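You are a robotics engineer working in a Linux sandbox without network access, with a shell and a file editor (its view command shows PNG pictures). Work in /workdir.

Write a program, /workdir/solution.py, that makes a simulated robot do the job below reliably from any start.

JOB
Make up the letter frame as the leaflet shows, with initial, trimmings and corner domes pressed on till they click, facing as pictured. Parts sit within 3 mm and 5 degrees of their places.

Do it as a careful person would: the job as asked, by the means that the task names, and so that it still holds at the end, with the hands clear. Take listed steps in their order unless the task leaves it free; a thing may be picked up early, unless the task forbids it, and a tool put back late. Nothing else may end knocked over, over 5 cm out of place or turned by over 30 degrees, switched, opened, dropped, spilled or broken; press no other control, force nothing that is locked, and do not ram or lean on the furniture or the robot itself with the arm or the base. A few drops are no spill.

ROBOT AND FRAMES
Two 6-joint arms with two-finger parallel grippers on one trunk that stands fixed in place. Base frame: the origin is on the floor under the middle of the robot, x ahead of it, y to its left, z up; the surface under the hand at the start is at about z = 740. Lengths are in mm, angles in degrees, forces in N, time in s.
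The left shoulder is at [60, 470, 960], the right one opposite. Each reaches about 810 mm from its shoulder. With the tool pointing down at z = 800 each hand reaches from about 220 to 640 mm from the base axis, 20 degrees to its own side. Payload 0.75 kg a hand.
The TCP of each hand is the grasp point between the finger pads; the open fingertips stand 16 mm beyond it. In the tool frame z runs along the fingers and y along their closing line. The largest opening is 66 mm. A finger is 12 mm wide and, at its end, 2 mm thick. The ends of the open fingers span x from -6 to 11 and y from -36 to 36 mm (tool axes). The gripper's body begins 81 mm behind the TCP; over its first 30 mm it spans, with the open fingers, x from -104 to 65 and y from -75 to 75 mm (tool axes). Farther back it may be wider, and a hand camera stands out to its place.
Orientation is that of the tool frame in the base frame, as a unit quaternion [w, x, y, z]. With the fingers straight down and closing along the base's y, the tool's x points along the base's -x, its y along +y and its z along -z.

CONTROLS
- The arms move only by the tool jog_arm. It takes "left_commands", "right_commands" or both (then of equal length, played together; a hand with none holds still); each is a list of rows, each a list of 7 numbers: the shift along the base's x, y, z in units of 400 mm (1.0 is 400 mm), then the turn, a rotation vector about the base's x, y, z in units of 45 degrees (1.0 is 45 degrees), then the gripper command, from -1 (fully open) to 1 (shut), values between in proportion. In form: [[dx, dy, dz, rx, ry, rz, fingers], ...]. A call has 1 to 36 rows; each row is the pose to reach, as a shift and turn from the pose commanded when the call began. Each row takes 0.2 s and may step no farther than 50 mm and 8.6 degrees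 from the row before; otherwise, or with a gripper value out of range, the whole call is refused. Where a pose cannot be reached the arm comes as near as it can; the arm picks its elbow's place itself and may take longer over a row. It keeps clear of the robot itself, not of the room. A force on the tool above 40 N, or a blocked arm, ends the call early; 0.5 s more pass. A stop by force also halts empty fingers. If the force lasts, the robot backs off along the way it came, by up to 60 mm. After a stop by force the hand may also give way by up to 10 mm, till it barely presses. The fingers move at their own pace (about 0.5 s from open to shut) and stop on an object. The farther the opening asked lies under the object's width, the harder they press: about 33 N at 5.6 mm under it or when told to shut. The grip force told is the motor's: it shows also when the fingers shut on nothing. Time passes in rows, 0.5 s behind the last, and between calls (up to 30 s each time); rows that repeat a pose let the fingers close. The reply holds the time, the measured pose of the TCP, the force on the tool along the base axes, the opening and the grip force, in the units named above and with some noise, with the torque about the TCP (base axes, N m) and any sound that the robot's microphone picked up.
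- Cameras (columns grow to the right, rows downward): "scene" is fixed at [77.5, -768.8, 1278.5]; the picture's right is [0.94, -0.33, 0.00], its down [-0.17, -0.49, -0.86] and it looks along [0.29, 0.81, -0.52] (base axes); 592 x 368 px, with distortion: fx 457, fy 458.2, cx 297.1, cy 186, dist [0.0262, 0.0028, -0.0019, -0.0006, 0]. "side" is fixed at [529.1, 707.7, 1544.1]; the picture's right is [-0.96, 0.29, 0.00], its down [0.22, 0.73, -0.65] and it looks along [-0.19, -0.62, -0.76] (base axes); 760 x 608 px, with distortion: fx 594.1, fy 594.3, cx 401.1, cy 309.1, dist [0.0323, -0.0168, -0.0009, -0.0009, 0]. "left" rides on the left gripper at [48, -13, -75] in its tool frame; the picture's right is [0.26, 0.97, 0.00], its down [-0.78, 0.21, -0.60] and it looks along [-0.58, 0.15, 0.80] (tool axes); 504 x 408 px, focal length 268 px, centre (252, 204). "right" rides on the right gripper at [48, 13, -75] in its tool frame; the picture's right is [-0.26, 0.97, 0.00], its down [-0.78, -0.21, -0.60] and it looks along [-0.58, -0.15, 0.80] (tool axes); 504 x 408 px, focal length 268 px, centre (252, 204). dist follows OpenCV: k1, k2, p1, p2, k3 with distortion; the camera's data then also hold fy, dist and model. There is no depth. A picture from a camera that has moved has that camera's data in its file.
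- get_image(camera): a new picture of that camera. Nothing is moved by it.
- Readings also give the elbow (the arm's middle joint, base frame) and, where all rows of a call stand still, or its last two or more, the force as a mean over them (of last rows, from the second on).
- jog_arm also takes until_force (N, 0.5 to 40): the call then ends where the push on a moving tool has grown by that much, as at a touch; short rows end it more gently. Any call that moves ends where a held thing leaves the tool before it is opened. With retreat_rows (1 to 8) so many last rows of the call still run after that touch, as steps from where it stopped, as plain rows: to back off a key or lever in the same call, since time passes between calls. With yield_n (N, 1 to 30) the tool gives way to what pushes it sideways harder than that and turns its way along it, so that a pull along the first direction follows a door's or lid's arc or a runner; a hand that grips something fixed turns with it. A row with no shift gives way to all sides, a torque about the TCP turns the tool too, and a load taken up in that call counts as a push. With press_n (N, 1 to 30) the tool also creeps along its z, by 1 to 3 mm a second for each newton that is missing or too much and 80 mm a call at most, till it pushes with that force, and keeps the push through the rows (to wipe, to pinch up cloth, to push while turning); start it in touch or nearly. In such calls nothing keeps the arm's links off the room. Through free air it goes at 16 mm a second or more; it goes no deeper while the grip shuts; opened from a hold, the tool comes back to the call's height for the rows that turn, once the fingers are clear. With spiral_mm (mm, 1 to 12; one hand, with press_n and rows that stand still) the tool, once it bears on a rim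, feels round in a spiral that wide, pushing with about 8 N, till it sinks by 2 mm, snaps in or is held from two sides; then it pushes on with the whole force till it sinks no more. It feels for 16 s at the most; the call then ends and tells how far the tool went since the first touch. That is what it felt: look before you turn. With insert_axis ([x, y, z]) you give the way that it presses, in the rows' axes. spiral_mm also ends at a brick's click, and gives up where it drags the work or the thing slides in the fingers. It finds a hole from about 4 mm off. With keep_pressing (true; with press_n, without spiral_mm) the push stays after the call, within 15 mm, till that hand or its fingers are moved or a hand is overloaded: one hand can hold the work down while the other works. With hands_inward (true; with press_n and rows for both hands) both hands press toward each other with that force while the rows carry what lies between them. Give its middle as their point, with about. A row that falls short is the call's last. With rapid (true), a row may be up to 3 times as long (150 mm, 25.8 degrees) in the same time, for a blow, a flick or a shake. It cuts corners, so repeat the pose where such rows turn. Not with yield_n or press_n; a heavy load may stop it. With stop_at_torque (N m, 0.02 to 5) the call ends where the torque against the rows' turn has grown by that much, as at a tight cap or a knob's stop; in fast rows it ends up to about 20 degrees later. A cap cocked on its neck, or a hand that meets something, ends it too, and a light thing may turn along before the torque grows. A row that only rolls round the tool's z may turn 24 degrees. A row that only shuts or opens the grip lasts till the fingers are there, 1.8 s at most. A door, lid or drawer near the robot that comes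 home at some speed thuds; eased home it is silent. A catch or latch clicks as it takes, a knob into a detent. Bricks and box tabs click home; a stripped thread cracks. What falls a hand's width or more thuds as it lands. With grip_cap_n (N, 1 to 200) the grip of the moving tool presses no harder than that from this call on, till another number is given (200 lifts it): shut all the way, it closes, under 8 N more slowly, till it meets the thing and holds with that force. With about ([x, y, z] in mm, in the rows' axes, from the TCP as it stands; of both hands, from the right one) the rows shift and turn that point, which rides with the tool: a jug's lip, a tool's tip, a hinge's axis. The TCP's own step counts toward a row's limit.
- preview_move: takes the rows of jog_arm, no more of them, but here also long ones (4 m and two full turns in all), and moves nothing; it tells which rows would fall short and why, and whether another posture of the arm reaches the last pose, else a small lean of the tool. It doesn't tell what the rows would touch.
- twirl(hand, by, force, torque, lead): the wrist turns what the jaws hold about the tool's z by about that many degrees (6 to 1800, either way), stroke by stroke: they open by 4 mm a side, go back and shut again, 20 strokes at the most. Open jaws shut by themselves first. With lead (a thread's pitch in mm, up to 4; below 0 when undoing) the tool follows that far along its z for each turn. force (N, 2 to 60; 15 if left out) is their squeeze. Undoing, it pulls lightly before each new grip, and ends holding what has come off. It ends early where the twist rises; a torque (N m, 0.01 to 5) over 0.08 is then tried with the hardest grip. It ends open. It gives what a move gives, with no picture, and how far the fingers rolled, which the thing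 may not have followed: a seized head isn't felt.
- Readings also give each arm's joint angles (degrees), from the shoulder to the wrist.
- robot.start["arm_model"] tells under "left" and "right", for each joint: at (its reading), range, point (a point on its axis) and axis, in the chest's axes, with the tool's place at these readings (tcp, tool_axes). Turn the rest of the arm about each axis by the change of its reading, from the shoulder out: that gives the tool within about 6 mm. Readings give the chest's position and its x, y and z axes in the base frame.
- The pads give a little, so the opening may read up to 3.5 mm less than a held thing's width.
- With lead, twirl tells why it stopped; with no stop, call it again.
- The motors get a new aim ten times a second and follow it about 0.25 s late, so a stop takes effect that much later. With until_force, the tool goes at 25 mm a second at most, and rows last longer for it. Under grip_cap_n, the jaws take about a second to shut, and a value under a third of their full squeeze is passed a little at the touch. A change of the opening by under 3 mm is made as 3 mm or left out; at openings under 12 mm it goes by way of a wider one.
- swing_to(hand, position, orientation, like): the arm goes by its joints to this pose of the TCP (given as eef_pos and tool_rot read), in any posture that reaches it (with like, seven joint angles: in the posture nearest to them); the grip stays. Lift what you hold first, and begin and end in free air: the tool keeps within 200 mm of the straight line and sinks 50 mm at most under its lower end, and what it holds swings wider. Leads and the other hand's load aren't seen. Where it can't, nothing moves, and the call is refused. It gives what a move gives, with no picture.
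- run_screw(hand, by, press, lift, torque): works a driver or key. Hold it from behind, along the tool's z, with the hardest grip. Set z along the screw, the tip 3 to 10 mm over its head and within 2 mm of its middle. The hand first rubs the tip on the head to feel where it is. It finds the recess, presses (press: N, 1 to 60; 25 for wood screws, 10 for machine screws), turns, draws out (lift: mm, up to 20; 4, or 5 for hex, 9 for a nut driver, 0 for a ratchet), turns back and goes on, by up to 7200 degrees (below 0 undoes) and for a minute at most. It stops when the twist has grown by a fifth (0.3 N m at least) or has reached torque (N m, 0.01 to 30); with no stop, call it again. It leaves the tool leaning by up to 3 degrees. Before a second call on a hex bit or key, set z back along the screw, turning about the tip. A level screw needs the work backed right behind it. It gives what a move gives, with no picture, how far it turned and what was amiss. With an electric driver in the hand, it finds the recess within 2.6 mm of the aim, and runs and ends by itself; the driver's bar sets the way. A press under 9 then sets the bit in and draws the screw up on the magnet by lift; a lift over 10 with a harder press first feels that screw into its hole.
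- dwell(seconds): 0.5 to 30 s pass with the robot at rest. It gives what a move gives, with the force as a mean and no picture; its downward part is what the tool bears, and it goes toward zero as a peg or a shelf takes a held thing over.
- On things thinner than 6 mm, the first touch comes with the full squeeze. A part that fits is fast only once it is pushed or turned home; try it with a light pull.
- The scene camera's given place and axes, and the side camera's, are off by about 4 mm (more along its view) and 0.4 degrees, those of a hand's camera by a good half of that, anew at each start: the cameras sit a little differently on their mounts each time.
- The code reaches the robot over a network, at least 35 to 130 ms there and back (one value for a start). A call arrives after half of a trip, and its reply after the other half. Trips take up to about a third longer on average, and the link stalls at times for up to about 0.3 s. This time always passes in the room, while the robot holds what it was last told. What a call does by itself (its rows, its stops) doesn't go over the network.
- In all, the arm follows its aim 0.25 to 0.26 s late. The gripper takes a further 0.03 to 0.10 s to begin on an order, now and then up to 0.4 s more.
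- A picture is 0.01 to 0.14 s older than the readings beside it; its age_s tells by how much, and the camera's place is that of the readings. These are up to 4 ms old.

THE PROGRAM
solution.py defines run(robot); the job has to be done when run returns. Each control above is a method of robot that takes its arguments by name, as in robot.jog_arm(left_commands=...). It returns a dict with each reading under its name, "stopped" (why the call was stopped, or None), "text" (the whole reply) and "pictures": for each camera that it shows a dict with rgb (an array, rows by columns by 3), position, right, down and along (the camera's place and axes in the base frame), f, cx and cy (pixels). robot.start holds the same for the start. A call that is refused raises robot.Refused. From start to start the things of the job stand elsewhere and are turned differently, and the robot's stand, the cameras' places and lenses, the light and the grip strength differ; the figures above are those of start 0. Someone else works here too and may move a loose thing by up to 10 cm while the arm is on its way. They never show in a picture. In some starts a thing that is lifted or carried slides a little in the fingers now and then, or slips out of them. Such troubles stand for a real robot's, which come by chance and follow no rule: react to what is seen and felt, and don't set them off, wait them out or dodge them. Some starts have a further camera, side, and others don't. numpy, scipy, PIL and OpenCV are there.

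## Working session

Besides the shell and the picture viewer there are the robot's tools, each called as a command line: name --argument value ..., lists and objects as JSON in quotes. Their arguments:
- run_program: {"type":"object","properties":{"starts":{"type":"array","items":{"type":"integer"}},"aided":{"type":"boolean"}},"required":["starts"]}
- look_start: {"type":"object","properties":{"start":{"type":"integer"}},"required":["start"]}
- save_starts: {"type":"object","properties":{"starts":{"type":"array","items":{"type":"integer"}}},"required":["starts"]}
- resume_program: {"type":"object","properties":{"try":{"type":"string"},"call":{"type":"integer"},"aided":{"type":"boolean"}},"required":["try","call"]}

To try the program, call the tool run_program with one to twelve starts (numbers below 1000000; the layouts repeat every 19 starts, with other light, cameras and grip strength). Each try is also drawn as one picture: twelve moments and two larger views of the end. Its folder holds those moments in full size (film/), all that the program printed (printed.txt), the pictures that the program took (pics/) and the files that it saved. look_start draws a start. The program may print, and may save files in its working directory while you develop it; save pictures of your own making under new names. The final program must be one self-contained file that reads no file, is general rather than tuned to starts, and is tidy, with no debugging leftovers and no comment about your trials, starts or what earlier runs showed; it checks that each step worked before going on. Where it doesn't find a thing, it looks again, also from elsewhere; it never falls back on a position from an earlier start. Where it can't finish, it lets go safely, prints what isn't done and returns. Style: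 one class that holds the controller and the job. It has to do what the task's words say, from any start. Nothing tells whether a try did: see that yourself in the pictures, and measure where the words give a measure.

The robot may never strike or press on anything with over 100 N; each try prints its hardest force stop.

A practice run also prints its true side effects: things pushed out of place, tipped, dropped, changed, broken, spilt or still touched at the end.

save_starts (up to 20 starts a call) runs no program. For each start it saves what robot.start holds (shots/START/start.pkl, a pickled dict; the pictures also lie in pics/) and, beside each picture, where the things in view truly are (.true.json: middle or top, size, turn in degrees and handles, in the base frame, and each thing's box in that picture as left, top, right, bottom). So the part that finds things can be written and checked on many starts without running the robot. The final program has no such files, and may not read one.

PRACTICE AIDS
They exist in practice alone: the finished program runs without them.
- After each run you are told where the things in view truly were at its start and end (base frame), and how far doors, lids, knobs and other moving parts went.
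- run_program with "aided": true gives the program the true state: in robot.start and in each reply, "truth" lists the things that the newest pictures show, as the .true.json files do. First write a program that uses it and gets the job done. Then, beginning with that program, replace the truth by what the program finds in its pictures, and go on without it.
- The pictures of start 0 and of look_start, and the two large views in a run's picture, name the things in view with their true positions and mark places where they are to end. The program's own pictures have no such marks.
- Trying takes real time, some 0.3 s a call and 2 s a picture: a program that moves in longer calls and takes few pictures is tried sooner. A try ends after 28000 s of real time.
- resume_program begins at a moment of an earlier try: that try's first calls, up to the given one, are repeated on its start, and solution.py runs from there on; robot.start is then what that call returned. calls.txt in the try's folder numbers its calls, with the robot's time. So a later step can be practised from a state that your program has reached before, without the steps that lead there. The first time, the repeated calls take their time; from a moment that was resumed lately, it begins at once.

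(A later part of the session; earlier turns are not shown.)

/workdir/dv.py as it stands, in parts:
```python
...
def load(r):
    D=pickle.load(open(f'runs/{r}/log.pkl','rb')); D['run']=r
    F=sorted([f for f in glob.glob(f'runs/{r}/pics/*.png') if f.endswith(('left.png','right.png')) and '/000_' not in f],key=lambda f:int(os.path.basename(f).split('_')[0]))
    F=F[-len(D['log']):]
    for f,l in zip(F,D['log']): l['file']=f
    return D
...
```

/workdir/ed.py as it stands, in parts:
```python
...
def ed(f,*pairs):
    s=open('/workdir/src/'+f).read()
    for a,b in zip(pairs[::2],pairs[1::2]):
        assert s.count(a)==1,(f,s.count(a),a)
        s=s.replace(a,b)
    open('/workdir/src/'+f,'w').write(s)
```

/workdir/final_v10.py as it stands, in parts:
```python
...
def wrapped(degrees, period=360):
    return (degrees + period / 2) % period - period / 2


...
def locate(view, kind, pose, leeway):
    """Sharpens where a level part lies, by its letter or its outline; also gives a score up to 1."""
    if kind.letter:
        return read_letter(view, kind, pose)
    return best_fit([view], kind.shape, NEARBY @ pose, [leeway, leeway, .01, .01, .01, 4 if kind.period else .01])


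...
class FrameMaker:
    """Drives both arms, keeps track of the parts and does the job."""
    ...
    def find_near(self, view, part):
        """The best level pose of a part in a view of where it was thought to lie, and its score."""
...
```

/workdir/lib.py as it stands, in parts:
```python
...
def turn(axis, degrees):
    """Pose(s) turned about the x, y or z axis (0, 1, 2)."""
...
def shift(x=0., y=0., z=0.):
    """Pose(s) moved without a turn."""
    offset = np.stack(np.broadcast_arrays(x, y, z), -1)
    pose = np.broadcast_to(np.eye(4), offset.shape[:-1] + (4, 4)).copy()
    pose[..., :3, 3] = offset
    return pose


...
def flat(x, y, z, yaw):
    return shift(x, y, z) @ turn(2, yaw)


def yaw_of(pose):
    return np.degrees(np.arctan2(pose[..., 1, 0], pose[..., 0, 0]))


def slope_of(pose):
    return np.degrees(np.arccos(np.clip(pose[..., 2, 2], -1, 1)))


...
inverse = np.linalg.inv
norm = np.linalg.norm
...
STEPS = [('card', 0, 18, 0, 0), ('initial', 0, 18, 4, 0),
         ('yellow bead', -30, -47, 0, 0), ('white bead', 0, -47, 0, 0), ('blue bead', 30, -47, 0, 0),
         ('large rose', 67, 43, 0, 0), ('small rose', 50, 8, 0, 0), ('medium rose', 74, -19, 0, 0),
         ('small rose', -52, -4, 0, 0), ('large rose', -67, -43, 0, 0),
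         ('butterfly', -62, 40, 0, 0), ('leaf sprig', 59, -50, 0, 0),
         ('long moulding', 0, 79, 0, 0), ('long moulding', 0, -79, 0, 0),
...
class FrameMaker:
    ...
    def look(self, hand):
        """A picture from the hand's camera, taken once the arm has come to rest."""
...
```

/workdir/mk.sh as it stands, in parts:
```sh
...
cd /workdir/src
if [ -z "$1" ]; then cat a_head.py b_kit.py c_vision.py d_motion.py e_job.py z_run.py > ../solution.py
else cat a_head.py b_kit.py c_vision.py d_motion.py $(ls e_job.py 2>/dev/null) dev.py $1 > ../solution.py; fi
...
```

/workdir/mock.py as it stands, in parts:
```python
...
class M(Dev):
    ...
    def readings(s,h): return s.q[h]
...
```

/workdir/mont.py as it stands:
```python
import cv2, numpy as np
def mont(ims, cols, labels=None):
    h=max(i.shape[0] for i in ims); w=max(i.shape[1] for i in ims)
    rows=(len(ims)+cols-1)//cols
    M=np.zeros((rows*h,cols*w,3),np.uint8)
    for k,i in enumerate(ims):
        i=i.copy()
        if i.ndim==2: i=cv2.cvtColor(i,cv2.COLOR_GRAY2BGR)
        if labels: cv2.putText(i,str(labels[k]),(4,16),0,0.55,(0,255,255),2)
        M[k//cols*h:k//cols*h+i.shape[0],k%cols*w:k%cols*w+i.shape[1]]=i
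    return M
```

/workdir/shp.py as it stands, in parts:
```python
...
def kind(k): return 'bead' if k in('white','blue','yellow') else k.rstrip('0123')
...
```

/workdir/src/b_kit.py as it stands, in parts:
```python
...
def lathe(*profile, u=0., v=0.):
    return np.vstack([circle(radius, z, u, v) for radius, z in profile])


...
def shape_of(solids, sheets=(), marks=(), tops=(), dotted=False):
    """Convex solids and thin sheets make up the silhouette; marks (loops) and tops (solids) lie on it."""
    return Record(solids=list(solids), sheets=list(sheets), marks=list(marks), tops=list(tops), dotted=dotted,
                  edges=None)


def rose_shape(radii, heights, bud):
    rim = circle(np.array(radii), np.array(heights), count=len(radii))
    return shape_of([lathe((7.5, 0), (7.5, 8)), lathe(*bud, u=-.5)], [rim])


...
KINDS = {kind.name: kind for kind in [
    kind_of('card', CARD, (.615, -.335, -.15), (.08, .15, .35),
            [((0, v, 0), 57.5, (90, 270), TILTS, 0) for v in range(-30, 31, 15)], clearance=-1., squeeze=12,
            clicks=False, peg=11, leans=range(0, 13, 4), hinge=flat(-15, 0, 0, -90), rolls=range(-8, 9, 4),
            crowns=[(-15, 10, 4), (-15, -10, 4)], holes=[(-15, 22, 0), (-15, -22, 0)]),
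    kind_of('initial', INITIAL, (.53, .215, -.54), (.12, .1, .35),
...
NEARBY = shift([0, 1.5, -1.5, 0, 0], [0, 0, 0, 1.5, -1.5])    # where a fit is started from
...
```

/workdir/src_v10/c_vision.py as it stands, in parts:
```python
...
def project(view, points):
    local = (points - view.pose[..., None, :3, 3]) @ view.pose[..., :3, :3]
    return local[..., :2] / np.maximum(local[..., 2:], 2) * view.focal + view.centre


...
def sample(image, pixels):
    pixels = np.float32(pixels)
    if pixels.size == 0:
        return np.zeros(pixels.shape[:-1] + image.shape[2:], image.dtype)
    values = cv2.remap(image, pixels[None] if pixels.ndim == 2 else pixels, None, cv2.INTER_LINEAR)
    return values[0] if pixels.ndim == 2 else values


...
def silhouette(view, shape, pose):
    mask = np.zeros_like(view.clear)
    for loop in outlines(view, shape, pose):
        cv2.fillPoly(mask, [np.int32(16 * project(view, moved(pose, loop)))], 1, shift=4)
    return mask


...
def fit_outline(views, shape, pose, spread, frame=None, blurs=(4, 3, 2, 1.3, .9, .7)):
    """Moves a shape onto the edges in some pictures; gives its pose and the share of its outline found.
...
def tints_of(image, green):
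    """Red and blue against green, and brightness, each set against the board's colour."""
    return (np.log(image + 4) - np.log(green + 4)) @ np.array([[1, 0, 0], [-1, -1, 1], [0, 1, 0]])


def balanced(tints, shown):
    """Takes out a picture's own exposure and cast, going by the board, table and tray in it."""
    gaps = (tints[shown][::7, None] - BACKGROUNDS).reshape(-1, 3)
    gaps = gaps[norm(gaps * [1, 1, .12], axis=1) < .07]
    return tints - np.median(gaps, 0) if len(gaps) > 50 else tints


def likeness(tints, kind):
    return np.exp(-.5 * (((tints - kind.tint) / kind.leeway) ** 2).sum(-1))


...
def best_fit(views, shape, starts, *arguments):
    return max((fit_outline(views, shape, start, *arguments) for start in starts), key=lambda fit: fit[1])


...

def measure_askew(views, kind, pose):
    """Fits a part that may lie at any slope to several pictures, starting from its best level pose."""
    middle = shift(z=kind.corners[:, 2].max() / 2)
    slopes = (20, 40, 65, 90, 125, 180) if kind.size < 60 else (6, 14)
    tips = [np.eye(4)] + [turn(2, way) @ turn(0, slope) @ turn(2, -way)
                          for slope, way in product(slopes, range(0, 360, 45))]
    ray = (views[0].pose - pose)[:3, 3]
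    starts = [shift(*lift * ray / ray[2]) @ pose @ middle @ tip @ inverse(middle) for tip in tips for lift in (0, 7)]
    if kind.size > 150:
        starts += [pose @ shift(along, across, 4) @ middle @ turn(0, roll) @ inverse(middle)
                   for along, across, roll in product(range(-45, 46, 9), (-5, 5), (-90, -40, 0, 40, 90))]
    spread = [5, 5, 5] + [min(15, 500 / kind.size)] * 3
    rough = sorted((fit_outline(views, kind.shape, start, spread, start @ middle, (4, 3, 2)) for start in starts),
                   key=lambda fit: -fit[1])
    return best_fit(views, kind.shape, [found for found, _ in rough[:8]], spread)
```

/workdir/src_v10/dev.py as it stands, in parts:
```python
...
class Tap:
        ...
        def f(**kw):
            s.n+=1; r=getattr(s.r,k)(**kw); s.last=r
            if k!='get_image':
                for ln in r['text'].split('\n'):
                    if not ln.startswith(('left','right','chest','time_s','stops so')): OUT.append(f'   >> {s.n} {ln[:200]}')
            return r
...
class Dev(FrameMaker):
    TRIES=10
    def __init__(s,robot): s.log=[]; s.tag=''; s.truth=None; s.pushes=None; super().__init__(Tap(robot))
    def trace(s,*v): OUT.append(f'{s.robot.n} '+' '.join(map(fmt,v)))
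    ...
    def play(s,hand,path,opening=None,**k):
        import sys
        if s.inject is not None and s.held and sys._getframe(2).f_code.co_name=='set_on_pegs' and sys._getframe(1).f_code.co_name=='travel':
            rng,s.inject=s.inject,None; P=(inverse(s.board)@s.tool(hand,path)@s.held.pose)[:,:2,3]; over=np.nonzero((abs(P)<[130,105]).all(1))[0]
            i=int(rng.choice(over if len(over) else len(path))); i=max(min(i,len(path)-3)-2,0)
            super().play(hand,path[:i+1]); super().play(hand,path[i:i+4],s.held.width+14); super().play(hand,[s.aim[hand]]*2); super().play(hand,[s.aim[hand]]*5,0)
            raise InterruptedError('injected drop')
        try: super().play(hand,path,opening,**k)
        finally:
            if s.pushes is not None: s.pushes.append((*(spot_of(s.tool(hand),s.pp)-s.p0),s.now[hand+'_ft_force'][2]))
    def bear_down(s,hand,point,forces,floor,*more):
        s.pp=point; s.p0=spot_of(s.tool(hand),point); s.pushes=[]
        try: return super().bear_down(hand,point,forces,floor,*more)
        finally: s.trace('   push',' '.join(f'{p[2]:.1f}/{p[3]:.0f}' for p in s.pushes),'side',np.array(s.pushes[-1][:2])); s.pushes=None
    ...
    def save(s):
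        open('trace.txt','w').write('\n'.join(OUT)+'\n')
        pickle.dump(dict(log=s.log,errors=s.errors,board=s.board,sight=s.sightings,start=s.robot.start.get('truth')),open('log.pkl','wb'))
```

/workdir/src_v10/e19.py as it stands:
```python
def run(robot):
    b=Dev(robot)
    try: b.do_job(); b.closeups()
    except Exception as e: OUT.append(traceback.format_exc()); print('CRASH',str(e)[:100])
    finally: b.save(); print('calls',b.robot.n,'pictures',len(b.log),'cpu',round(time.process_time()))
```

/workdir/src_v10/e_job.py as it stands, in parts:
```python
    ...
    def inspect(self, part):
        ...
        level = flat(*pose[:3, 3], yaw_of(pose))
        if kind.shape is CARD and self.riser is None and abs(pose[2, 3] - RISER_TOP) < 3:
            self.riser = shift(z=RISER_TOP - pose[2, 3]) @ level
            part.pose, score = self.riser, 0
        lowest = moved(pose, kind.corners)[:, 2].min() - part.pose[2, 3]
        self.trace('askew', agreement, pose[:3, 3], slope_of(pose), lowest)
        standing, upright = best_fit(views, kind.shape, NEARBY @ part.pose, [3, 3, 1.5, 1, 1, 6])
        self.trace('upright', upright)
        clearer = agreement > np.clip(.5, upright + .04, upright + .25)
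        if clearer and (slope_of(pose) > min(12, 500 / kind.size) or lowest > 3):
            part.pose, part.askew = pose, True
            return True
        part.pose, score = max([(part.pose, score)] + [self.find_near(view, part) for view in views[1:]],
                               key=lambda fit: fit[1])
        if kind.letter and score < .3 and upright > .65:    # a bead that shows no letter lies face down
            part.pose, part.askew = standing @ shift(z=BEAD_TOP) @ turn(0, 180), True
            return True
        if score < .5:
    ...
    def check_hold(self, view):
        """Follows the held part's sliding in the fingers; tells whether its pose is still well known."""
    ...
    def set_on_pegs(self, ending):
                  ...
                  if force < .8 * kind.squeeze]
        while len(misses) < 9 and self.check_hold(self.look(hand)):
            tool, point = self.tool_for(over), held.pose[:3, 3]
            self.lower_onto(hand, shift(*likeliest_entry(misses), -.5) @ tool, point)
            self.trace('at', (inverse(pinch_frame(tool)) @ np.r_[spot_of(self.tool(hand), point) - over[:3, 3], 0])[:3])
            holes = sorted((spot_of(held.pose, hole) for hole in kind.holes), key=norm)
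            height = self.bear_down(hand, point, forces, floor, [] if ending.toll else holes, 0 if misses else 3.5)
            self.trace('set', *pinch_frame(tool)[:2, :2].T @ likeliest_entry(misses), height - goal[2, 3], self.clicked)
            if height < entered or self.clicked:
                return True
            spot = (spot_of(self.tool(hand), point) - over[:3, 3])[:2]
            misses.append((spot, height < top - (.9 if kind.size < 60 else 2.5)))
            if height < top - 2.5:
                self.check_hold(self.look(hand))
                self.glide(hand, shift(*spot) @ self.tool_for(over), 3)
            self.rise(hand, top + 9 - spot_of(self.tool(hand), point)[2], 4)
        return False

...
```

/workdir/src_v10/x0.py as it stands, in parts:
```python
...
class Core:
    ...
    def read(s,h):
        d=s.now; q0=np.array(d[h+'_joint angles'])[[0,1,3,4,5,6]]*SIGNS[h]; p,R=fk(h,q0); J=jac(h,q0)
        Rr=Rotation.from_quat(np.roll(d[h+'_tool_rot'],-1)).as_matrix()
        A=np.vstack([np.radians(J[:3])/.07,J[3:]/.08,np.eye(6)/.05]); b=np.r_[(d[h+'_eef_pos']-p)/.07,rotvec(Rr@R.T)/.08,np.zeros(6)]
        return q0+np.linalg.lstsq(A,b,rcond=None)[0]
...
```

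```bash
cd /workdir; python3 - <<'E'
from ed import ed
s=open('src/c_vision.py').read()
i=s.index('def measure_askew')
s=s[:i]+'''def colour_middle(views, likes, kind, pose):
    """The spot near a rough pose on which a kind's colour centres in all the pictures."""
    spots = pose[:3, 3] + list(product(range(-30, 31, 2), range(-30, 31, 2), range(2, 25, 2)))
    blurs = [kind.size / 5 * view.focal / norm((view.pose - pose)[:3, 3]) for view in views]
    return spots[sum(sample(cv2.GaussianBlur(like, (0, 0), blur), project(view, spots))
                     for view, like, blur in zip(views, likes, blurs)).argmax()]


def measure_askew(views, kind, pose):
    """Fits a part that may lie at any slope to several pictures, starting from its best level pose.

    The likeliest fits of petals, leaves or wings are tried again spun round in their plane and turned over.
    """
    shape, small, half = kind.shape, kind.size < 60, shift(z=kind.corners[:, 2].max() / 2)
    face = np.vstack(shape.sheets or shape.solids)
    middle = shift(*face.mean(0)) @ turn(1, -np.degrees(np.polyfit(face[:, 0], face[:, 2], 1)[0]))
    tints = [balanced(tints_of(view.image, view.green), view.clear > 0) for view in views]
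    likes = [np.float32(np.minimum(2 * likeness(tint, kind), 1)) for tint in tints]
    areas = [(kind.size * view.focal / norm((view.pose - pose)[:3, 3])) ** 2 for view in views]
    spread = [5, 5, 5] + [min(15, 500 / kind.size)] * 3

    def roughly(start):
        found, score = fit_outline(views, shape, start, spread, start @ middle, (4, 3, 2))
        covered = [(like * silhouette(view, shape, found)).sum() for view, like in zip(views, likes)]
        return found, score * (.05 + small * np.mean(np.divide(covered, areas)))

    slope, way = np.array([(0, 0), *product((20, 40, 65, 90, 125, 180) if small else (6, 14), range(0, 360, 45))]).T
    tips, ray = turn(2, way) @ turn(0, slope) @ turn(2, -way), (views[0].pose - pose)[:3, 3]
    starts = [shift(*lift * ray / ray[2]) @ pose @ half @ tip @ inverse(half) for tip in tips for lift in (0, 7)]
    if small:
        starts.extend(flat(*colour_middle(views, likes, kind, pose), yaw_of(pose)) @ tips @ inverse(middle))
    elif kind.size > 150:
        starts += [pose @ shift(along, across, 4) @ half @ turn(0, roll) @ inverse(half)
                   for along, across, roll in product(range(-45, 46, 9), (-5, 5), (-90, -40, 0, 40, 90))]
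    fits = sorted(map(roughly, starts), key=lambda fit: -fit[1])
    planes = [found @ middle for found, _ in fits if shape.sheets]
    spun = []
    while planes and len(spun) < 8:
        spun.append(planes[0])
        fits += [roughly(planes[0] @ turn(2, yaw) @ turn(0, flip) @ inverse(middle))
                 for yaw, flip in product(range(0, 360, 15), (0, 180))]
        fits.sort(key=lambda fit: -fit[1])
        planes = [plane for plane in (found @ middle for found, _ in fits)
                  if all(abs(plane[:3, 2] @ old[:3, 2]) < .97 or norm((plane - old)[:3, 3]) > 3 for old in spun)]
    return best_fit(views, shape, [found for found, _ in fits[:8]], spread)
'''
open('src/c_vision.py','w').write(s)
ed('b_kit.py','''    return shape_of([lathe((7.5, 0), (7.5, 8)), lathe(*bud, u=-.5)], [rim])''','''    blossom = np.vstack([lathe((7.5, 8), (min(radii) - .5, 10.5)), lathe(*bud, u=-.5)])
    return shape_of([lathe((7.5, 0), (7.5, 8)), blossom], [rim])''')
ed('e_job.py','''        clearer = agreement > np.clip(.5, upright + .04, upright + .25)
''','''        doubted = any(other is kind and norm(spot - part.pose[:2, 3]) < 20 for other, spot in self.doubts)
        clearer = agreement > np.clip(.43 if doubted else .5, upright + .04, upright + .25)
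''','''            if height < entered or self.clicked:
                return True
''','''            may_topple = home and kind.shape.sheets
            if self.clicked or (height < entered and (not may_topple or self.check_hold(self.look(hand)))):
                return True
''')
E
cat ed.py; ./mk.sh e19.py
cat > t141.py <<'E'
from dv import *
from multiprocessing import Pool
C=pickle.load(open('cases.pkl','rb'))
def one(c):
    tag,name,V,p0,s0=c; kind=KINDS[name]; t=time.time()
    pose,ag=measure_askew(V,kind,p0); st,up=best_fit(V,kind.shape,NEARBY@p0,[3,3,1.5,1,1,6])
    return ' '.join(map(str,(tag,name,'askew %.2f up %.2f slope %.0f'%(ag,up,slope_of(pose)),pose[:3,3].round(),'%.1fs'%(time.time()-t))))
cv2.setNumThreads(1)
with Pool(2) as P: print('\n'.join(P.map(one,C,1)))
E
export OMP_NUM_THREADS=1 OPENBLAS_NUM_THREADS=1; time python3 t141.py
```

```text
import sys
def ed(f,*pairs):
    s=open('/workdir/src/'+f).read()
    for a,b in zip(pairs[::2],pairs[1::2]):
        assert s.count(a)==1,(f,s.count(a),a)
        s=s.replace(a,b)
    open('/workdir/src/'+f,'w').write(s)
046_start383736 small rose askew 0.62 up 0.33 slope 34 [439.  24. 753.] 10.2s
046_start383776 small rose askew 0.68 up 0.30 slope 35 [439.  24. 753.] 10.5s
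046_start383816 small rose askew 0.60 up 0.30 slope 35 [439.  24. 753.] 10.2s
046_start384744 medium rose askew 0.49 up 0.19 slope 69 [512. -10. 758.] 11.4s
046_start384787 medium rose askew 0.52 up 0.23 slope 67 [512. -10. 756.] 10.3s
046_start384825 medium rose askew 0.51 up 0.24 slope 66 [512. -10. 755.] 11.3s
6 022_start20 large rose askew 0.51 up 0.22 slope 55 [ 515. -203.  750.] 11.4s
45 022_start34 large rose askew 0.55 up 0.25 slope 56 [ 552. -267.  750.] 11.0s
46 022_start34 large rose askew 0.59 up 0.22 slope 58 [ 552. -267.  750.] 10.6s
77 025_start42 large rose askew 0.60 up 0.31 slope 31 [577.  -5. 752.] 10.5s
79 025_start42 large rose askew 0.56 up 0.34 slope 30 [577.  -5. 752.] 10.9s
112 025_start50 small rose askew 0.69 up 0.32 slope 172 [475. -69. 767.] 10.1s
114 025_start50 medium rose askew 0.70 up 0.39 slope 163 [ 471. -124.  769.] 9.5s
148 025_start70 large rose askew 0.51 up 0.28 slope 1 [ 491. -129.  760.] 10.1s
149 025_start70 large rose askew 0.47 up 0.26 slope 1 [ 491. -130.  760.] 10.2s
128 025_start50 leaf sprig askew 0.78 up 0.31 slope 36 [243.  -4. 745.] 13.5s
132 025_start68 butterfly askew 0.56 up 0.30 slope 48 [444.   2. 746.] 26.2s
133 025_start68 leaf sprig askew 0.34 up 0.30 slope 13 [563. -72. 753.] 12.5s
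135 025_start68 leaf sprig askew 0.59 up 0.34 slope 105 [563. -88. 757.] 12.7s
137 025_start68 leaf sprig askew 0.41 up 0.32 slope 54 [561. -74. 751.] 12.7s
153 025_start70 butterfly askew 0.51 up 0.29 slope 59 [507.   2. 754.] 26.1s
155 025_start70 butterfly askew 0.50 up 0.23 slope 61 [507.   2. 754.] 25.6s
267 036_start296 leaf sprig askew 0.67 up 0.29 slope 36 [414. -43. 746.] 12.8s
271 036_start296 leaf sprig askew 0.68 up 0.68 slope 3 [517.  -6. 749.] 13.3s
272 036_start296 leaf sprig askew 0.69 up 0.27 slope 3 [517.  -7. 749.] 13.7s
273 036_start296 leaf sprig askew 0.67 up 0.66 slope 3 [517.  -7. 749.] 13.6s
294 041_start296 leaf sprig askew 0.66 up 0.36 slope 36 [538. -49. 752.] 13.4s
296 042_start201 leaf sprig askew 0.70 up 0.70 slope 1 [ 690. -228.  743.] 13.3s
real	3m9.430s
user	6m3.436s
sys	0m1.158s
```

```bash
cd /workdir; cat > t142.py <<'E'
from dv import *
from multiprocessing import Pool
import types
old=types.ModuleType('old'); exec(open('final_v10.py').read(),old.__dict__)
def one(r):
    D=load(r); out=[]
    for i,l in enumerate(D['log']):
        if 'rose' not in l['name'] or l['tag'] not in('pick_up','grip','facing_error','inspect') or l['held']: continue
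        if l['tag']=='grip' and D['log'][i-1]['tag']=='grip': continue
        v=view(D,l); best=None
        for n,p,d in D['log'][min(i+1,len(D['log'])-1)]['parts']:
            if n==l['name'] and p is not None:
                a,sa=old.locate(v,old.KINDS[n],p,3)
                if best is None or sa>best[1]: best=(a,sa,p)
        if best is None or best[1]<.35: continue
        a,sa,p=best; b,sb=locate(v,KINDS[l['name']],p,3)
        out.append((l['tag'],l['name'],sa,sb,norm((a-b)[:2,3]),wrapped(yaw_of(a)-yaw_of(b))))
    return out
cv2.setNumThreads(1)
with Pool(2) as P: R=sum(P.map(one,[d[5:] for d in glob.glob('runs/036*')],1),[])
for tag in ('inspect','pick_up','grip','facing_error'):
  for n in ('small rose','medium rose','large rose'):
    X=np.array([x[2:] for x in R if x[0]==tag and x[1]==n]); print(tag,n,len(X),'old',np.percentile(X[:,0],[5,50]),'new',np.percentile(X[:,1],[5,50]),'shift',np.percentile(X[:,2],[50,90,100]),'yaw',np.percentile(abs(X[:,3]),[50,90,100]))
A=pickle.load(open('askews.pkl','rb'))
def two(a):
    r,i,name,p,*_=a; D=load(r); L=D['log']; V=[view(D,l) for l in L[i-2:i+1]]; kind=KINDS[name]
    b=FrameMaker.__new__(FrameMaker); b.board=L[i]['board']; b.tray=L[i]['tray']; b.riser=None; b.right_limit=-900; b.doubts=[]; b.parts=[]
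    p0,s0=b.find_near(V[0],Record(kind=kind,pose=flat(p[0],p[1],748,0)))
    x,sx=old.measure_askew(V,old.KINDS[name],p0); y,sy=measure_askew(V,kind,p0); up=best_fit(V,kind.shape,NEARBY@p0,[3,3,1.5,1,1,6])[1]
    return f'{r} {name} lvl {s0:.2f} up {up:.2f} old {sx:.2f} {slope_of(x):.0f} new {sy:.2f} {slope_of(y):.0f} gap {norm((x-y)[:3,3]):.1f}'
B=[a for a in A if ('bead' in a[2] or 'dome' in a[2]) and a[4]>.2]; B=[a for k,a in enumerate(B) if k==0 or a[0]!=B[k-1][0] or abs(a[5]-B[k-1][5])>30]
with Pool(2) as P: print('\n'.join(P.map(two,B[-44:],1)))
E
export OMP_NUM_THREADS=1 OPENBLAS_NUM_THREADS=1; time python3 t142.py
```

```text
inspect small rose 36 old [0.62 0.82] new [0.62 0.81] shift [0.   0.02 0.27] yaw [0.01 0.08 0.62]
inspect medium rose 14 old [0.63 0.84] new [0.63 0.83] shift [0.   0.   0.01] yaw [0.01 0.02 0.04]
inspect large rose 36 old [0.65 0.82] new [0.64 0.82] shift [0.   0.01 0.01] yaw [0.   0.02 0.05]
pick_up small rose 36 old [0.6  0.71] new [0.6  0.71] shift [0.01 0.02 0.04] yaw [0.02 0.06 0.2 ]
pick_up medium rose 14 old [0.51 0.76] new [0.51 0.76] shift [0.   0.01 0.03] yaw [0.01 0.06 0.09]
pick_up large rose 33 old [0.53 0.67] new [0.53 0.67] shift [0.01 0.02 1.21] yaw [0.02 0.12 0.95]
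grip small rose 35 old [0.43 0.6 ] new [0.43 0.59] shift [0.01 0.02 0.04] yaw [0.04 0.22 0.32]
grip medium rose 14 old [0.42 0.61] new [0.42 0.62] shift [0.01 0.03 0.06] yaw [0.02 0.13 0.19]
grip large rose 32 old [0.4  0.56] new [0.37 0.56] shift [0.01 0.09 0.65] yaw [0.03 0.43 2.06]
facing_error small rose 24 old [0.66 0.75] new [0.65 0.75] shift [0.01 0.02 0.02] yaw [0.02 0.08 0.28]
facing_error medium rose 12 old [0.7  0.76] new [0.69 0.77] shift [0.   0.01 0.01] yaw [0.02 0.03 0.04]
facing_error large rose 26 old [0.59 0.7 ] new [0.58 0.7 ] shift [0.01 0.03 1.35] yaw [0.03 0.08 3.58]
023_start39 white bead lvl 0.94 up 0.58 old 0.57 4 new 0.61 4 gap 1.2
025_start43 yellow bead lvl 0.03 up 0.33 old 0.34 11 new 0.35 8 gap 0.4
025_start43 yellow bead lvl 0.02 up 0.19 old 0.27 85 new 0.23 83 gap 0.5
025_start43 corner dome lvl 0.90 up 0.70 old 0.74 178 new 0.73 178 gap 0.0
025_start43 corner dome lvl 0.90 up 0.81 old 0.83 3 new 0.83 3 gap 0.0
025_start50 yellow bead lvl 0.25 up 0.18 old 0.24 90 new 0.32 39 gap 6.1
025_start50 yellow bead lvl -0.45 up 0.35 old 0.43 17 new 0.42 17 gap 0.2
025_start50 white bead lvl -0.41 up 0.13 old 0.27 91 new 0.21 38 gap 4.4
025_start50 white bead lvl 0.91 up 0.55 old 0.63 11 new 0.63 12 gap 0.1
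025_start50 blue bead lvl -0.01 up 0.34 old 0.49 81 new 0.58 88 gap 0.9
025_start50 blue bead lvl 0.21 up 0.23 old 0.34 74 new 0.74 90 gap 6.7
025_start50 blue bead lvl 0.23 up 0.23 old 0.33 79 new 0.73 91 gap 12.9
025_start53 corner dome lvl 0.73 up 0.86 old 0.85 2 new 0.86 1 gap 0.0
025_start70 corner dome lvl 0.90 up 0.78 old 0.80 6 new 0.79 7 gap 0.1
025_start70 corner dome lvl 0.59 up 0.43 old 0.64 96 new 0.63 95 gap 0.3
025_start70 corner dome lvl 0.89 up 0.82 old 0.82 3 new 0.82 2 gap 0.1
025_start70 corner dome lvl 0.63 up 0.47 old 0.61 91 new 0.67 91 gap 0.1
025_start70 yellow bead lvl -0.05 up 0.19 old 0.27 32 new 0.27 33 gap 0.0
025_start70 yellow bead lvl -0.03 up 0.36 old 0.36 167 new 0.39 160 gap 0.7
025_start70 white bead lvl 0.69 up 0.24 old 0.48 175 new 0.48 175 gap 0.1
025_start75 white bead lvl -0.25 up 0.17 old 0.34 127 new 0.26 54 gap 12.1
029_start61 corner dome lvl 0.71 up 0.77 old 0.77 1 new 0.77 1 gap 0.0
029_start62 yellow bead lvl 0.08 up 0.19 old 0.24 65 new 0.26 146 gap 6.7
029_start72 yellow bead lvl 0.95 up 0.64 old 0.69 178 new 0.68 1 gap 10.5
029_start73 corner dome lvl 0.92 up 0.90 old 0.91 1 new 0.91 1 gap 0.0
029_start89 corner dome lvl 0.86 up 0.69 old 0.69 171 new 0.68 2 gap 9.0
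029_start89 corner dome lvl 0.92 up 0.73 old 0.75 5 new 0.75 6 gap 0.1
029_start94 blue bead lvl 0.92 up 0.57 old 0.58 2 new 0.58 1 gap 0.0
033_start113 corner dome lvl 0.31 up 0.28 old 0.56 153 new 0.81 0 gap 8.0
033_start119 yellow bead lvl -0.20 up 0.17 old 0.21 53 new 0.25 79 gap 32.0
033_start125 corner dome lvl 0.88 up 0.83 old 0.86 3 new 0.85 3 gap 0.0
035_start191 yellow bead lvl 0.93 up 0.68 old 0.68 6 new 0.68 6 gap 0.0
035_start199 white bead lvl 0.96 up 0.52 old 0.52 1 new 0.52 2 gap 0.4
035_start202 blue bead lvl 0.87 up 0.58 old 0.59 176 new 0.59 176 gap 0.1
036_start191 corner dome lvl 0.49 up 0.32 old 0.52 148 new 0.56 137 gap 1.8
036_start191 corner dome lvl 0.91 up 0.90 old 0.90 0 new 0.89 1 gap 0.0
036_start192 corner dome lvl 0.91 up 0.60 old 0.63 3 new 0.62 5 gap 0.1
036_start288 corner dome lvl 0.64 up 0.50 old 0.56 164 new 0.55 166 gap 0.2
036_start296 corner dome lvl 0.78 up 0.78 old 0.80 4 new 0.79 4 gap 0.1
040_start288 corner dome lvl 0.67 up 0.51 old 0.59 167 new 0.62 168 gap 0.2
040_start288 corner dome lvl 0.92 up 0.63 old 0.71 176 new 0.72 176 gap 0.0
040_start288 corner dome lvl 0.77 up 0.71 old 0.77 174 new 0.77 173 gap 0.1
040_start288 corner dome lvl 0.52 up 0.47 old 0.89 93 new 0.88 92 gap 0.0
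040_start288 corner dome lvl 0.83 up 0.77 old 0.79 6 new 0.79 6 gap 0.0
real	1m36.888s
user	3m6.430s
sys	0m1.065s
```

```bash
cd /workdir; cat > x_top.py <<'E'
def extra(b):
    k=[p.done for p in b.parts].index(False); name,*pl=STEPS[k]; goal=b.board@flat(*pl)
    p=min((p for p in b.parts if p.kind.name==name and not p.done),key=lambda p:norm((p.pose-goal)[:2,3])); p.pose,p.suspect=goal,True
E
python3 - <<'E'
import glob
for r,c in (('046_start383','670'),('046_start384','681')):
    N=sorted(int(f.split('/')[-1].split('_')[0]) for f in glob.glob(f'runs/{r}/pics/*.png') if '/000_' not in f)
    C=[x.split()[0] for x in open(f'runs/{r}/calls.txt') if 'get_image' in x]; print(r,N[C.index(c)])
E
```

```text
046_start383 723
046_start384 733
```

```bash
cd /workdir; python3 resume3.py 046_start383:723:6:7 046_start384:733:7:8 x_top.py
```

```text
twin large rose [ 402. -178.] [ 284. -238.]
046_start383 call 670 1166.3
twin small rose [ 406. -176.] [ 564. -318.]
twin large rose [ 376. -304.] [ 478. -218.]
046_start384 call 681 1116.3
```

resume_program --try "046_start383" --call 670

```text
start 383: the program ran to its end; ended at 1433 s after 150 calls; force stops 0; side effects: none; picture: runs/049_start383/film.png
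truly, at the start (base frame, mm): long moulding middle [349.0, 239.0, 746.0], turned 171.0 degrees; short moulding middle [436.0, 297.0, 746.0], turned 1.0 degrees; long moulding middle [375.0, 361.0, 746.0], turned 1.0 degrees; short moulding middle [316.0, 425.0, 746.0], turned -5.0 degrees; mount card middle [253.0, 106.0, 752.0], turned -28.0 degrees; dotted initial middle [241.0, -18.0, 746.0], turned 146.0 degrees; corner dome middle [287.0, -124.0, 751.0], turned -89.0 degrees; corner dome middle [291.0, -298.0, 751.0], turned -89.0 degrees; corner dome middle [348.0, -181.0, 751.0], turned -89.0 degrees; corner dome middle [409.0, -237.0, 751.0], turned -89.0 degrees; large rose middle [408.0, -179.0, 755.0], turned -89.0 degrees; large rose middle [289.0, -240.0, 755.0], turned -19.0 degrees; small rose middle [347.0, -123.0, 753.0], turned -59.0 degrees; small rose middle [471.0, -294.0, 753.0], turned 51.0 degrees; medium rose middle [351.0, -297.0, 754.0], turned -79.0 degrees; leaf sprig middle [474.0, -126.0, 753.0], turned -39.0 degrees
truly, at the end (base frame, mm): long moulding middle [349.0, 239.0, 746.0], turned 171.0 degrees; short moulding middle [436.0, 297.0, 746.0], turned 1.0 degrees; long moulding middle [375.0, 361.0, 746.0], turned 1.0 degrees; short moulding middle [316.0, 425.0, 746.0], turned -5.0 degrees; mount card middle [455.0, 70.0, 750.0], turned -90.0 degrees; dotted initial middle [456.0, 70.0, 758.0], turned -90.0 degrees; corner dome middle [287.0, -124.0, 751.0], turned -89.0 degrees; corner dome middle [291.0, -298.0, 751.0], turned -89.0 degrees; corner dome middle [348.0, -181.0, 751.0], turned -89.0 degrees; corner dome middle [409.0, -237.0, 751.0], turned -89.0 degrees; large rose middle [481.0, 3.0, 759.0], turned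 -89.0 degrees; large rose middle [289.0, -240.0, 755.0], turned -19.0 degrees; small rose middle [446.0, 20.0, 757.0], turned -89.0 degrees; small rose middle [471.0, -294.0, 753.0], turned 51.0 degrees; medium rose middle [434.0, -285.0, 754.0], turned -80.0 degrees; leaf sprig middle [474.0, -126.0, 753.0], turned -39.0 degrees
calls 150 pictures 26 cpu 27
```

resume_program --try "046_start384" --call 681

```text
start 384: the program ran to its end; ended at 1523 s after 185 calls; force stops 0; side effects: none; picture: runs/050_start384/film.png
truly, at the start (base frame, mm): long moulding middle [472.0, 252.0, 746.0], turned 6.0 degrees; short moulding middle [514.0, 314.0, 746.0], turned -1.0 degrees; long moulding middle [406.0, 362.0, 746.0], turned 5.0 degrees; short moulding middle [660.0, 416.0, 746.0], turned 163.0 degrees; mount card middle [358.0, 123.0, 752.0], turned -25.0 degrees; dotted initial middle [356.0, -26.0, 746.0], turned -117.0 degrees; corner dome middle [358.0, -184.0, 751.0], turned -76.0 degrees; corner dome middle [402.0, -352.0, 751.0], turned -76.0 degrees; corner dome middle [431.0, -225.0, 751.0], turned -76.0 degrees; corner dome middle [504.0, -266.0, 751.0], turned -76.0 degrees; large rose middle [489.0, -210.0, 755.0], turned -76.0 degrees; large rose middle [387.0, -296.0, 755.0], turned -6.0 degrees; small rose middle [417.0, -169.0, 753.0], turned -46.0 degrees; small rose middle [576.0, -307.0, 753.0], turned 64.0 degrees; medium rose middle [460.0, -337.0, 754.0], turned -66.0 degrees; leaf sprig middle [541.0, -143.0, 753.0], turned -26.0 degrees
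truly, at the end (base frame, mm): long moulding middle [472.0, 252.0, 746.0], turned 6.0 degrees; short moulding middle [514.0, 314.0, 746.0], turned -1.0 degrees; long moulding middle [406.0, 362.0, 746.0], turned 5.0 degrees; short moulding middle [660.0, 416.0, 746.0], turned 163.0 degrees; mount card middle [557.0, 70.0, 750.0], turned -90.0 degrees; dotted initial middle [556.0, 70.0, 758.0], turned -90.0 degrees; corner dome middle [358.0, -184.0, 751.0], turned -76.0 degrees; corner dome middle [402.0, -352.0, 751.0], turned -76.0 degrees; corner dome middle [431.0, -225.0, 751.0], turned -76.0 degrees; corner dome middle [504.0, -266.0, 751.0], turned -76.0 degrees; large rose middle [581.0, 3.0, 759.0], turned -89.0 degrees; large rose middle [387.0, -296.0, 755.0], turned -6.0 degrees; small rose middle [546.0, 20.0, 757.0], turned -91.0 degrees; small rose middle [576.0, -307.0, 753.0], turned 64.0 degrees; medium rose middle [519.0, -4.0, 758.0], turned -92.0 degrees; leaf sprig middle [542.0, -143.0, 753.0], turned -26.0 degrees
calls 185 pictures 38 cpu 67
```

```bash
cd /workdir; grep -v '>>' runs/049_start383/trace.txt | cut -c1-150; echo; grep -v '>>' runs/050_start384/trace.txt | cut -c1-150; grep '>>' runs/049_start383/trace.txt runs/050_start384/trace.txt | cut -c1-150 | head
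```

```text
8 ===== small rose [50.0 8.0] cpu 1
12 inspect small rose 0.66 0.40 [432.2 20.6 748.0] -162.16 [-6.0 -3.2]
20 askew 0.70 [438.9 23.7 751.6] 31.81 -0.34
20 upright 0.30
20 truth ()
20 plan right 0.01 tilt 5.00 rest ([230.5 -3.4 740.0] -119.39)
24 above right 0.84 [0.3 0.1]
36 shut 21.50 0.55 [1.0 -0.0 -0.4] -1.48
42 hover 0.57 [0.1 -0.2] -0.06 0.24 21.50
51    push -1.3/5 -1.3/5 -1.3/2 side [-0.5 0.5]
51 down -1.16
56 inspect small rose 0.53 0.79 [229.1 -4.3 740.0] -118.99 [-1.4 -0.9]
63 askew 0.61 [229.1 -4.2 738.4] 0.56 -1.72
63 upright 0.62
63 inspect small rose 0.62 0.69 [229.2 -4.9 740.0] -120.12 [0.1 -0.6]
63 inspect small rose 0.59 0.68 [230.3 -3.7 740.0] -118.49 [1.2 0.6]
63 truth ()
63 plan left 1.57 tilt 5.00 rest (lean 0.00 False)
69 above left 0.76 [1.0 -0.1] -0.19
77    push -1.6/3 -2.1/8 -2.2/2 side [0.8 -0.6]
77 rise -0.97
83 between 0.70 [0.1 -0.6] 0.67
88 shut 21.20 0.62 [0.4 -0.9 0.0] 0.77
94 hover 0.63 [-0.2 0.3] -0.09 -0.25 21.20
106    push -0.8/2 -0.9/2 2.4/0 side [1.9 -1.5]
107 felt -2.02 0.76 [-0.3 0.3]
109 hover 0.63 [-0.1 0.4] -0.04 -0.19 21.20
126 at [-0.5 -0.4 -1.4]
130    push -2.1/1 -5.0/8 -6.1/14 -5.9/2 side [-1.1 0.1]
130 set 0.00 0.00 -0.49 True
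134 placed 0.71 [-0.4 1.0 -0.0] 0.89

8 ===== medium rose [74.0 -19.0] cpu 1
12 inspect medium rose 0.28 0.27 [491.6 -16.1 748.2] 85.35 [-21.7 -5.0]
15 inspect medium rose 0.34 0.25 [498.3 -13.3 748.2] 113.62 [6.7 2.7]
22 askew 0.45 [512.0 -10.5 757.2] 71.80 -1.44
22 upright 0.24
22 inspect medium rose 0.54 0.41 [516.3 -13.6 748.2] 144.80 [17.9 -0.3]
22 inspect medium rose 0.36 0.33 [498.8 -6.0 748.2] 148.38 [0.5 7.3]
22 truth ()
49 survey True ((medium  [500.0 -14.0 0.0]) (small r [564.0 -318.0 0.0]) (large r [376.0 -304.0 0.0]) (butterf [548.0 -262.0 -110.0]) (leaf sp [526.0 
53 inspect medium rose 0.35 0.27 [498.9 -16.4 748.2] -147.62 [-1.1 -2.4]
61 askew 0.62 [511.5 -10.9 754.0] 65.28 -2.77
61 upright 0.23
61 truth ()
61 plan right 0.13 tilt 35.00 rest ([332.5 5.6 740.0] 59.17)
64 above right 0.66 [1.1 0.8]
85 shut 23.60 0.68 [0.2 -0.5 -0.1] 1.43
93 hover 0.65 [-0.2 0.3] -0.35 0.00 23.60
102    push -0.1/8 0.1/3 side [0.1 -0.1]
102 down 1.85
107 inspect medium rose 0.69 0.78 [331.2 4.3 740.0] 61.67 [-1.3 -1.3]
115 askew 0.54 [330.9 4.5 740.2] 1.06 0.03
115 upright 0.54
115 inspect medium rose 0.53 0.71 [331.1 4.2 740.0] 60.91 [-0.1 -0.1]
115 inspect medium rose 0.52 0.68 [332.7 6.9 740.0] 62.00 [1.5 2.6]
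115 truth ()
115 plan right 1.89 tilt 25.00 rest (lean 0.00 False)
119 above right 0.66 [-0.7 0.4] -0.46
125    push -0.1/10 0.1/2 side [-0.0 0.1]
125 rise 2.44
129 between 0.64 [-0.5 1.0] 0.98
134 shut 23.30 0.70 [0.5 0.6 0.0] -0.29
141 hover 0.69 [0.2 -0.1] -0.33 0.17 23.30
152    push -0.3/6 0.3/1 side [1.1 0.9]
153 felt -0.65 0.77 [0.1 -0.7]
155 hover 0.62 [0.1 0.1] -0.59 0.27 23.80
160 at [-0.2 -0.5 -0.5]
167    push -0.2/3 -0.8/6 -3.9/4 -5.5/8 -5.8/8 -7.0/12 -5.9/0 side [-0.1 0.8]
167 set 0.00 0.00 -0.50 True
171 placed 0.76 [1.1 0.7 -0.0] -1.66
runs/049_start383/trace.txt:   >> 129 heard: snap
runs/050_start384/trace.txt:   >> 166 heard: snap
```

```bash
cd /workdir; python3 - <<'E'
from ed import ed
ed('dev.py','''        finally:
            if s.pushes is not None:''','''        finally:
            f=sys._getframe(1); names=[]
            while f and len(names)<4: names.append(f.f_code.co_name); f=f.f_back
            s.moves.append((s.robot.n,names,hand,np.array(path[-1]),s.aim[hand].copy(),s.readings(hand),list(s.now[hand+'_ft_force']),s.now['time_s'],bool(s.held),s.tag))
            if s.pushes is not None:''','s.log=[]; s.tag','s.log=[]; s.moves=[]; s.tag','dict(log=s.log,','dict(moves=s.moves,log=s.log,')
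E
cat src/e19.py; ./mk.sh e19.py; export OMP_NUM_THREADS=1; timeout 500 python3 mock.py 11 2 .15 | tail -5
```

```text
def run(robot):
    b=Dev(robot)
    try: b.do_job(); b.closeups()
    except Exception as e: OUT.append(traceback.format_exc()); print('CRASH',str(e)[:100])
    finally: b.save(); print('calls',b.robot.n,'pictures',len(b.log),'cpu',round(time.process_time()))
x
The frame is made up.
```

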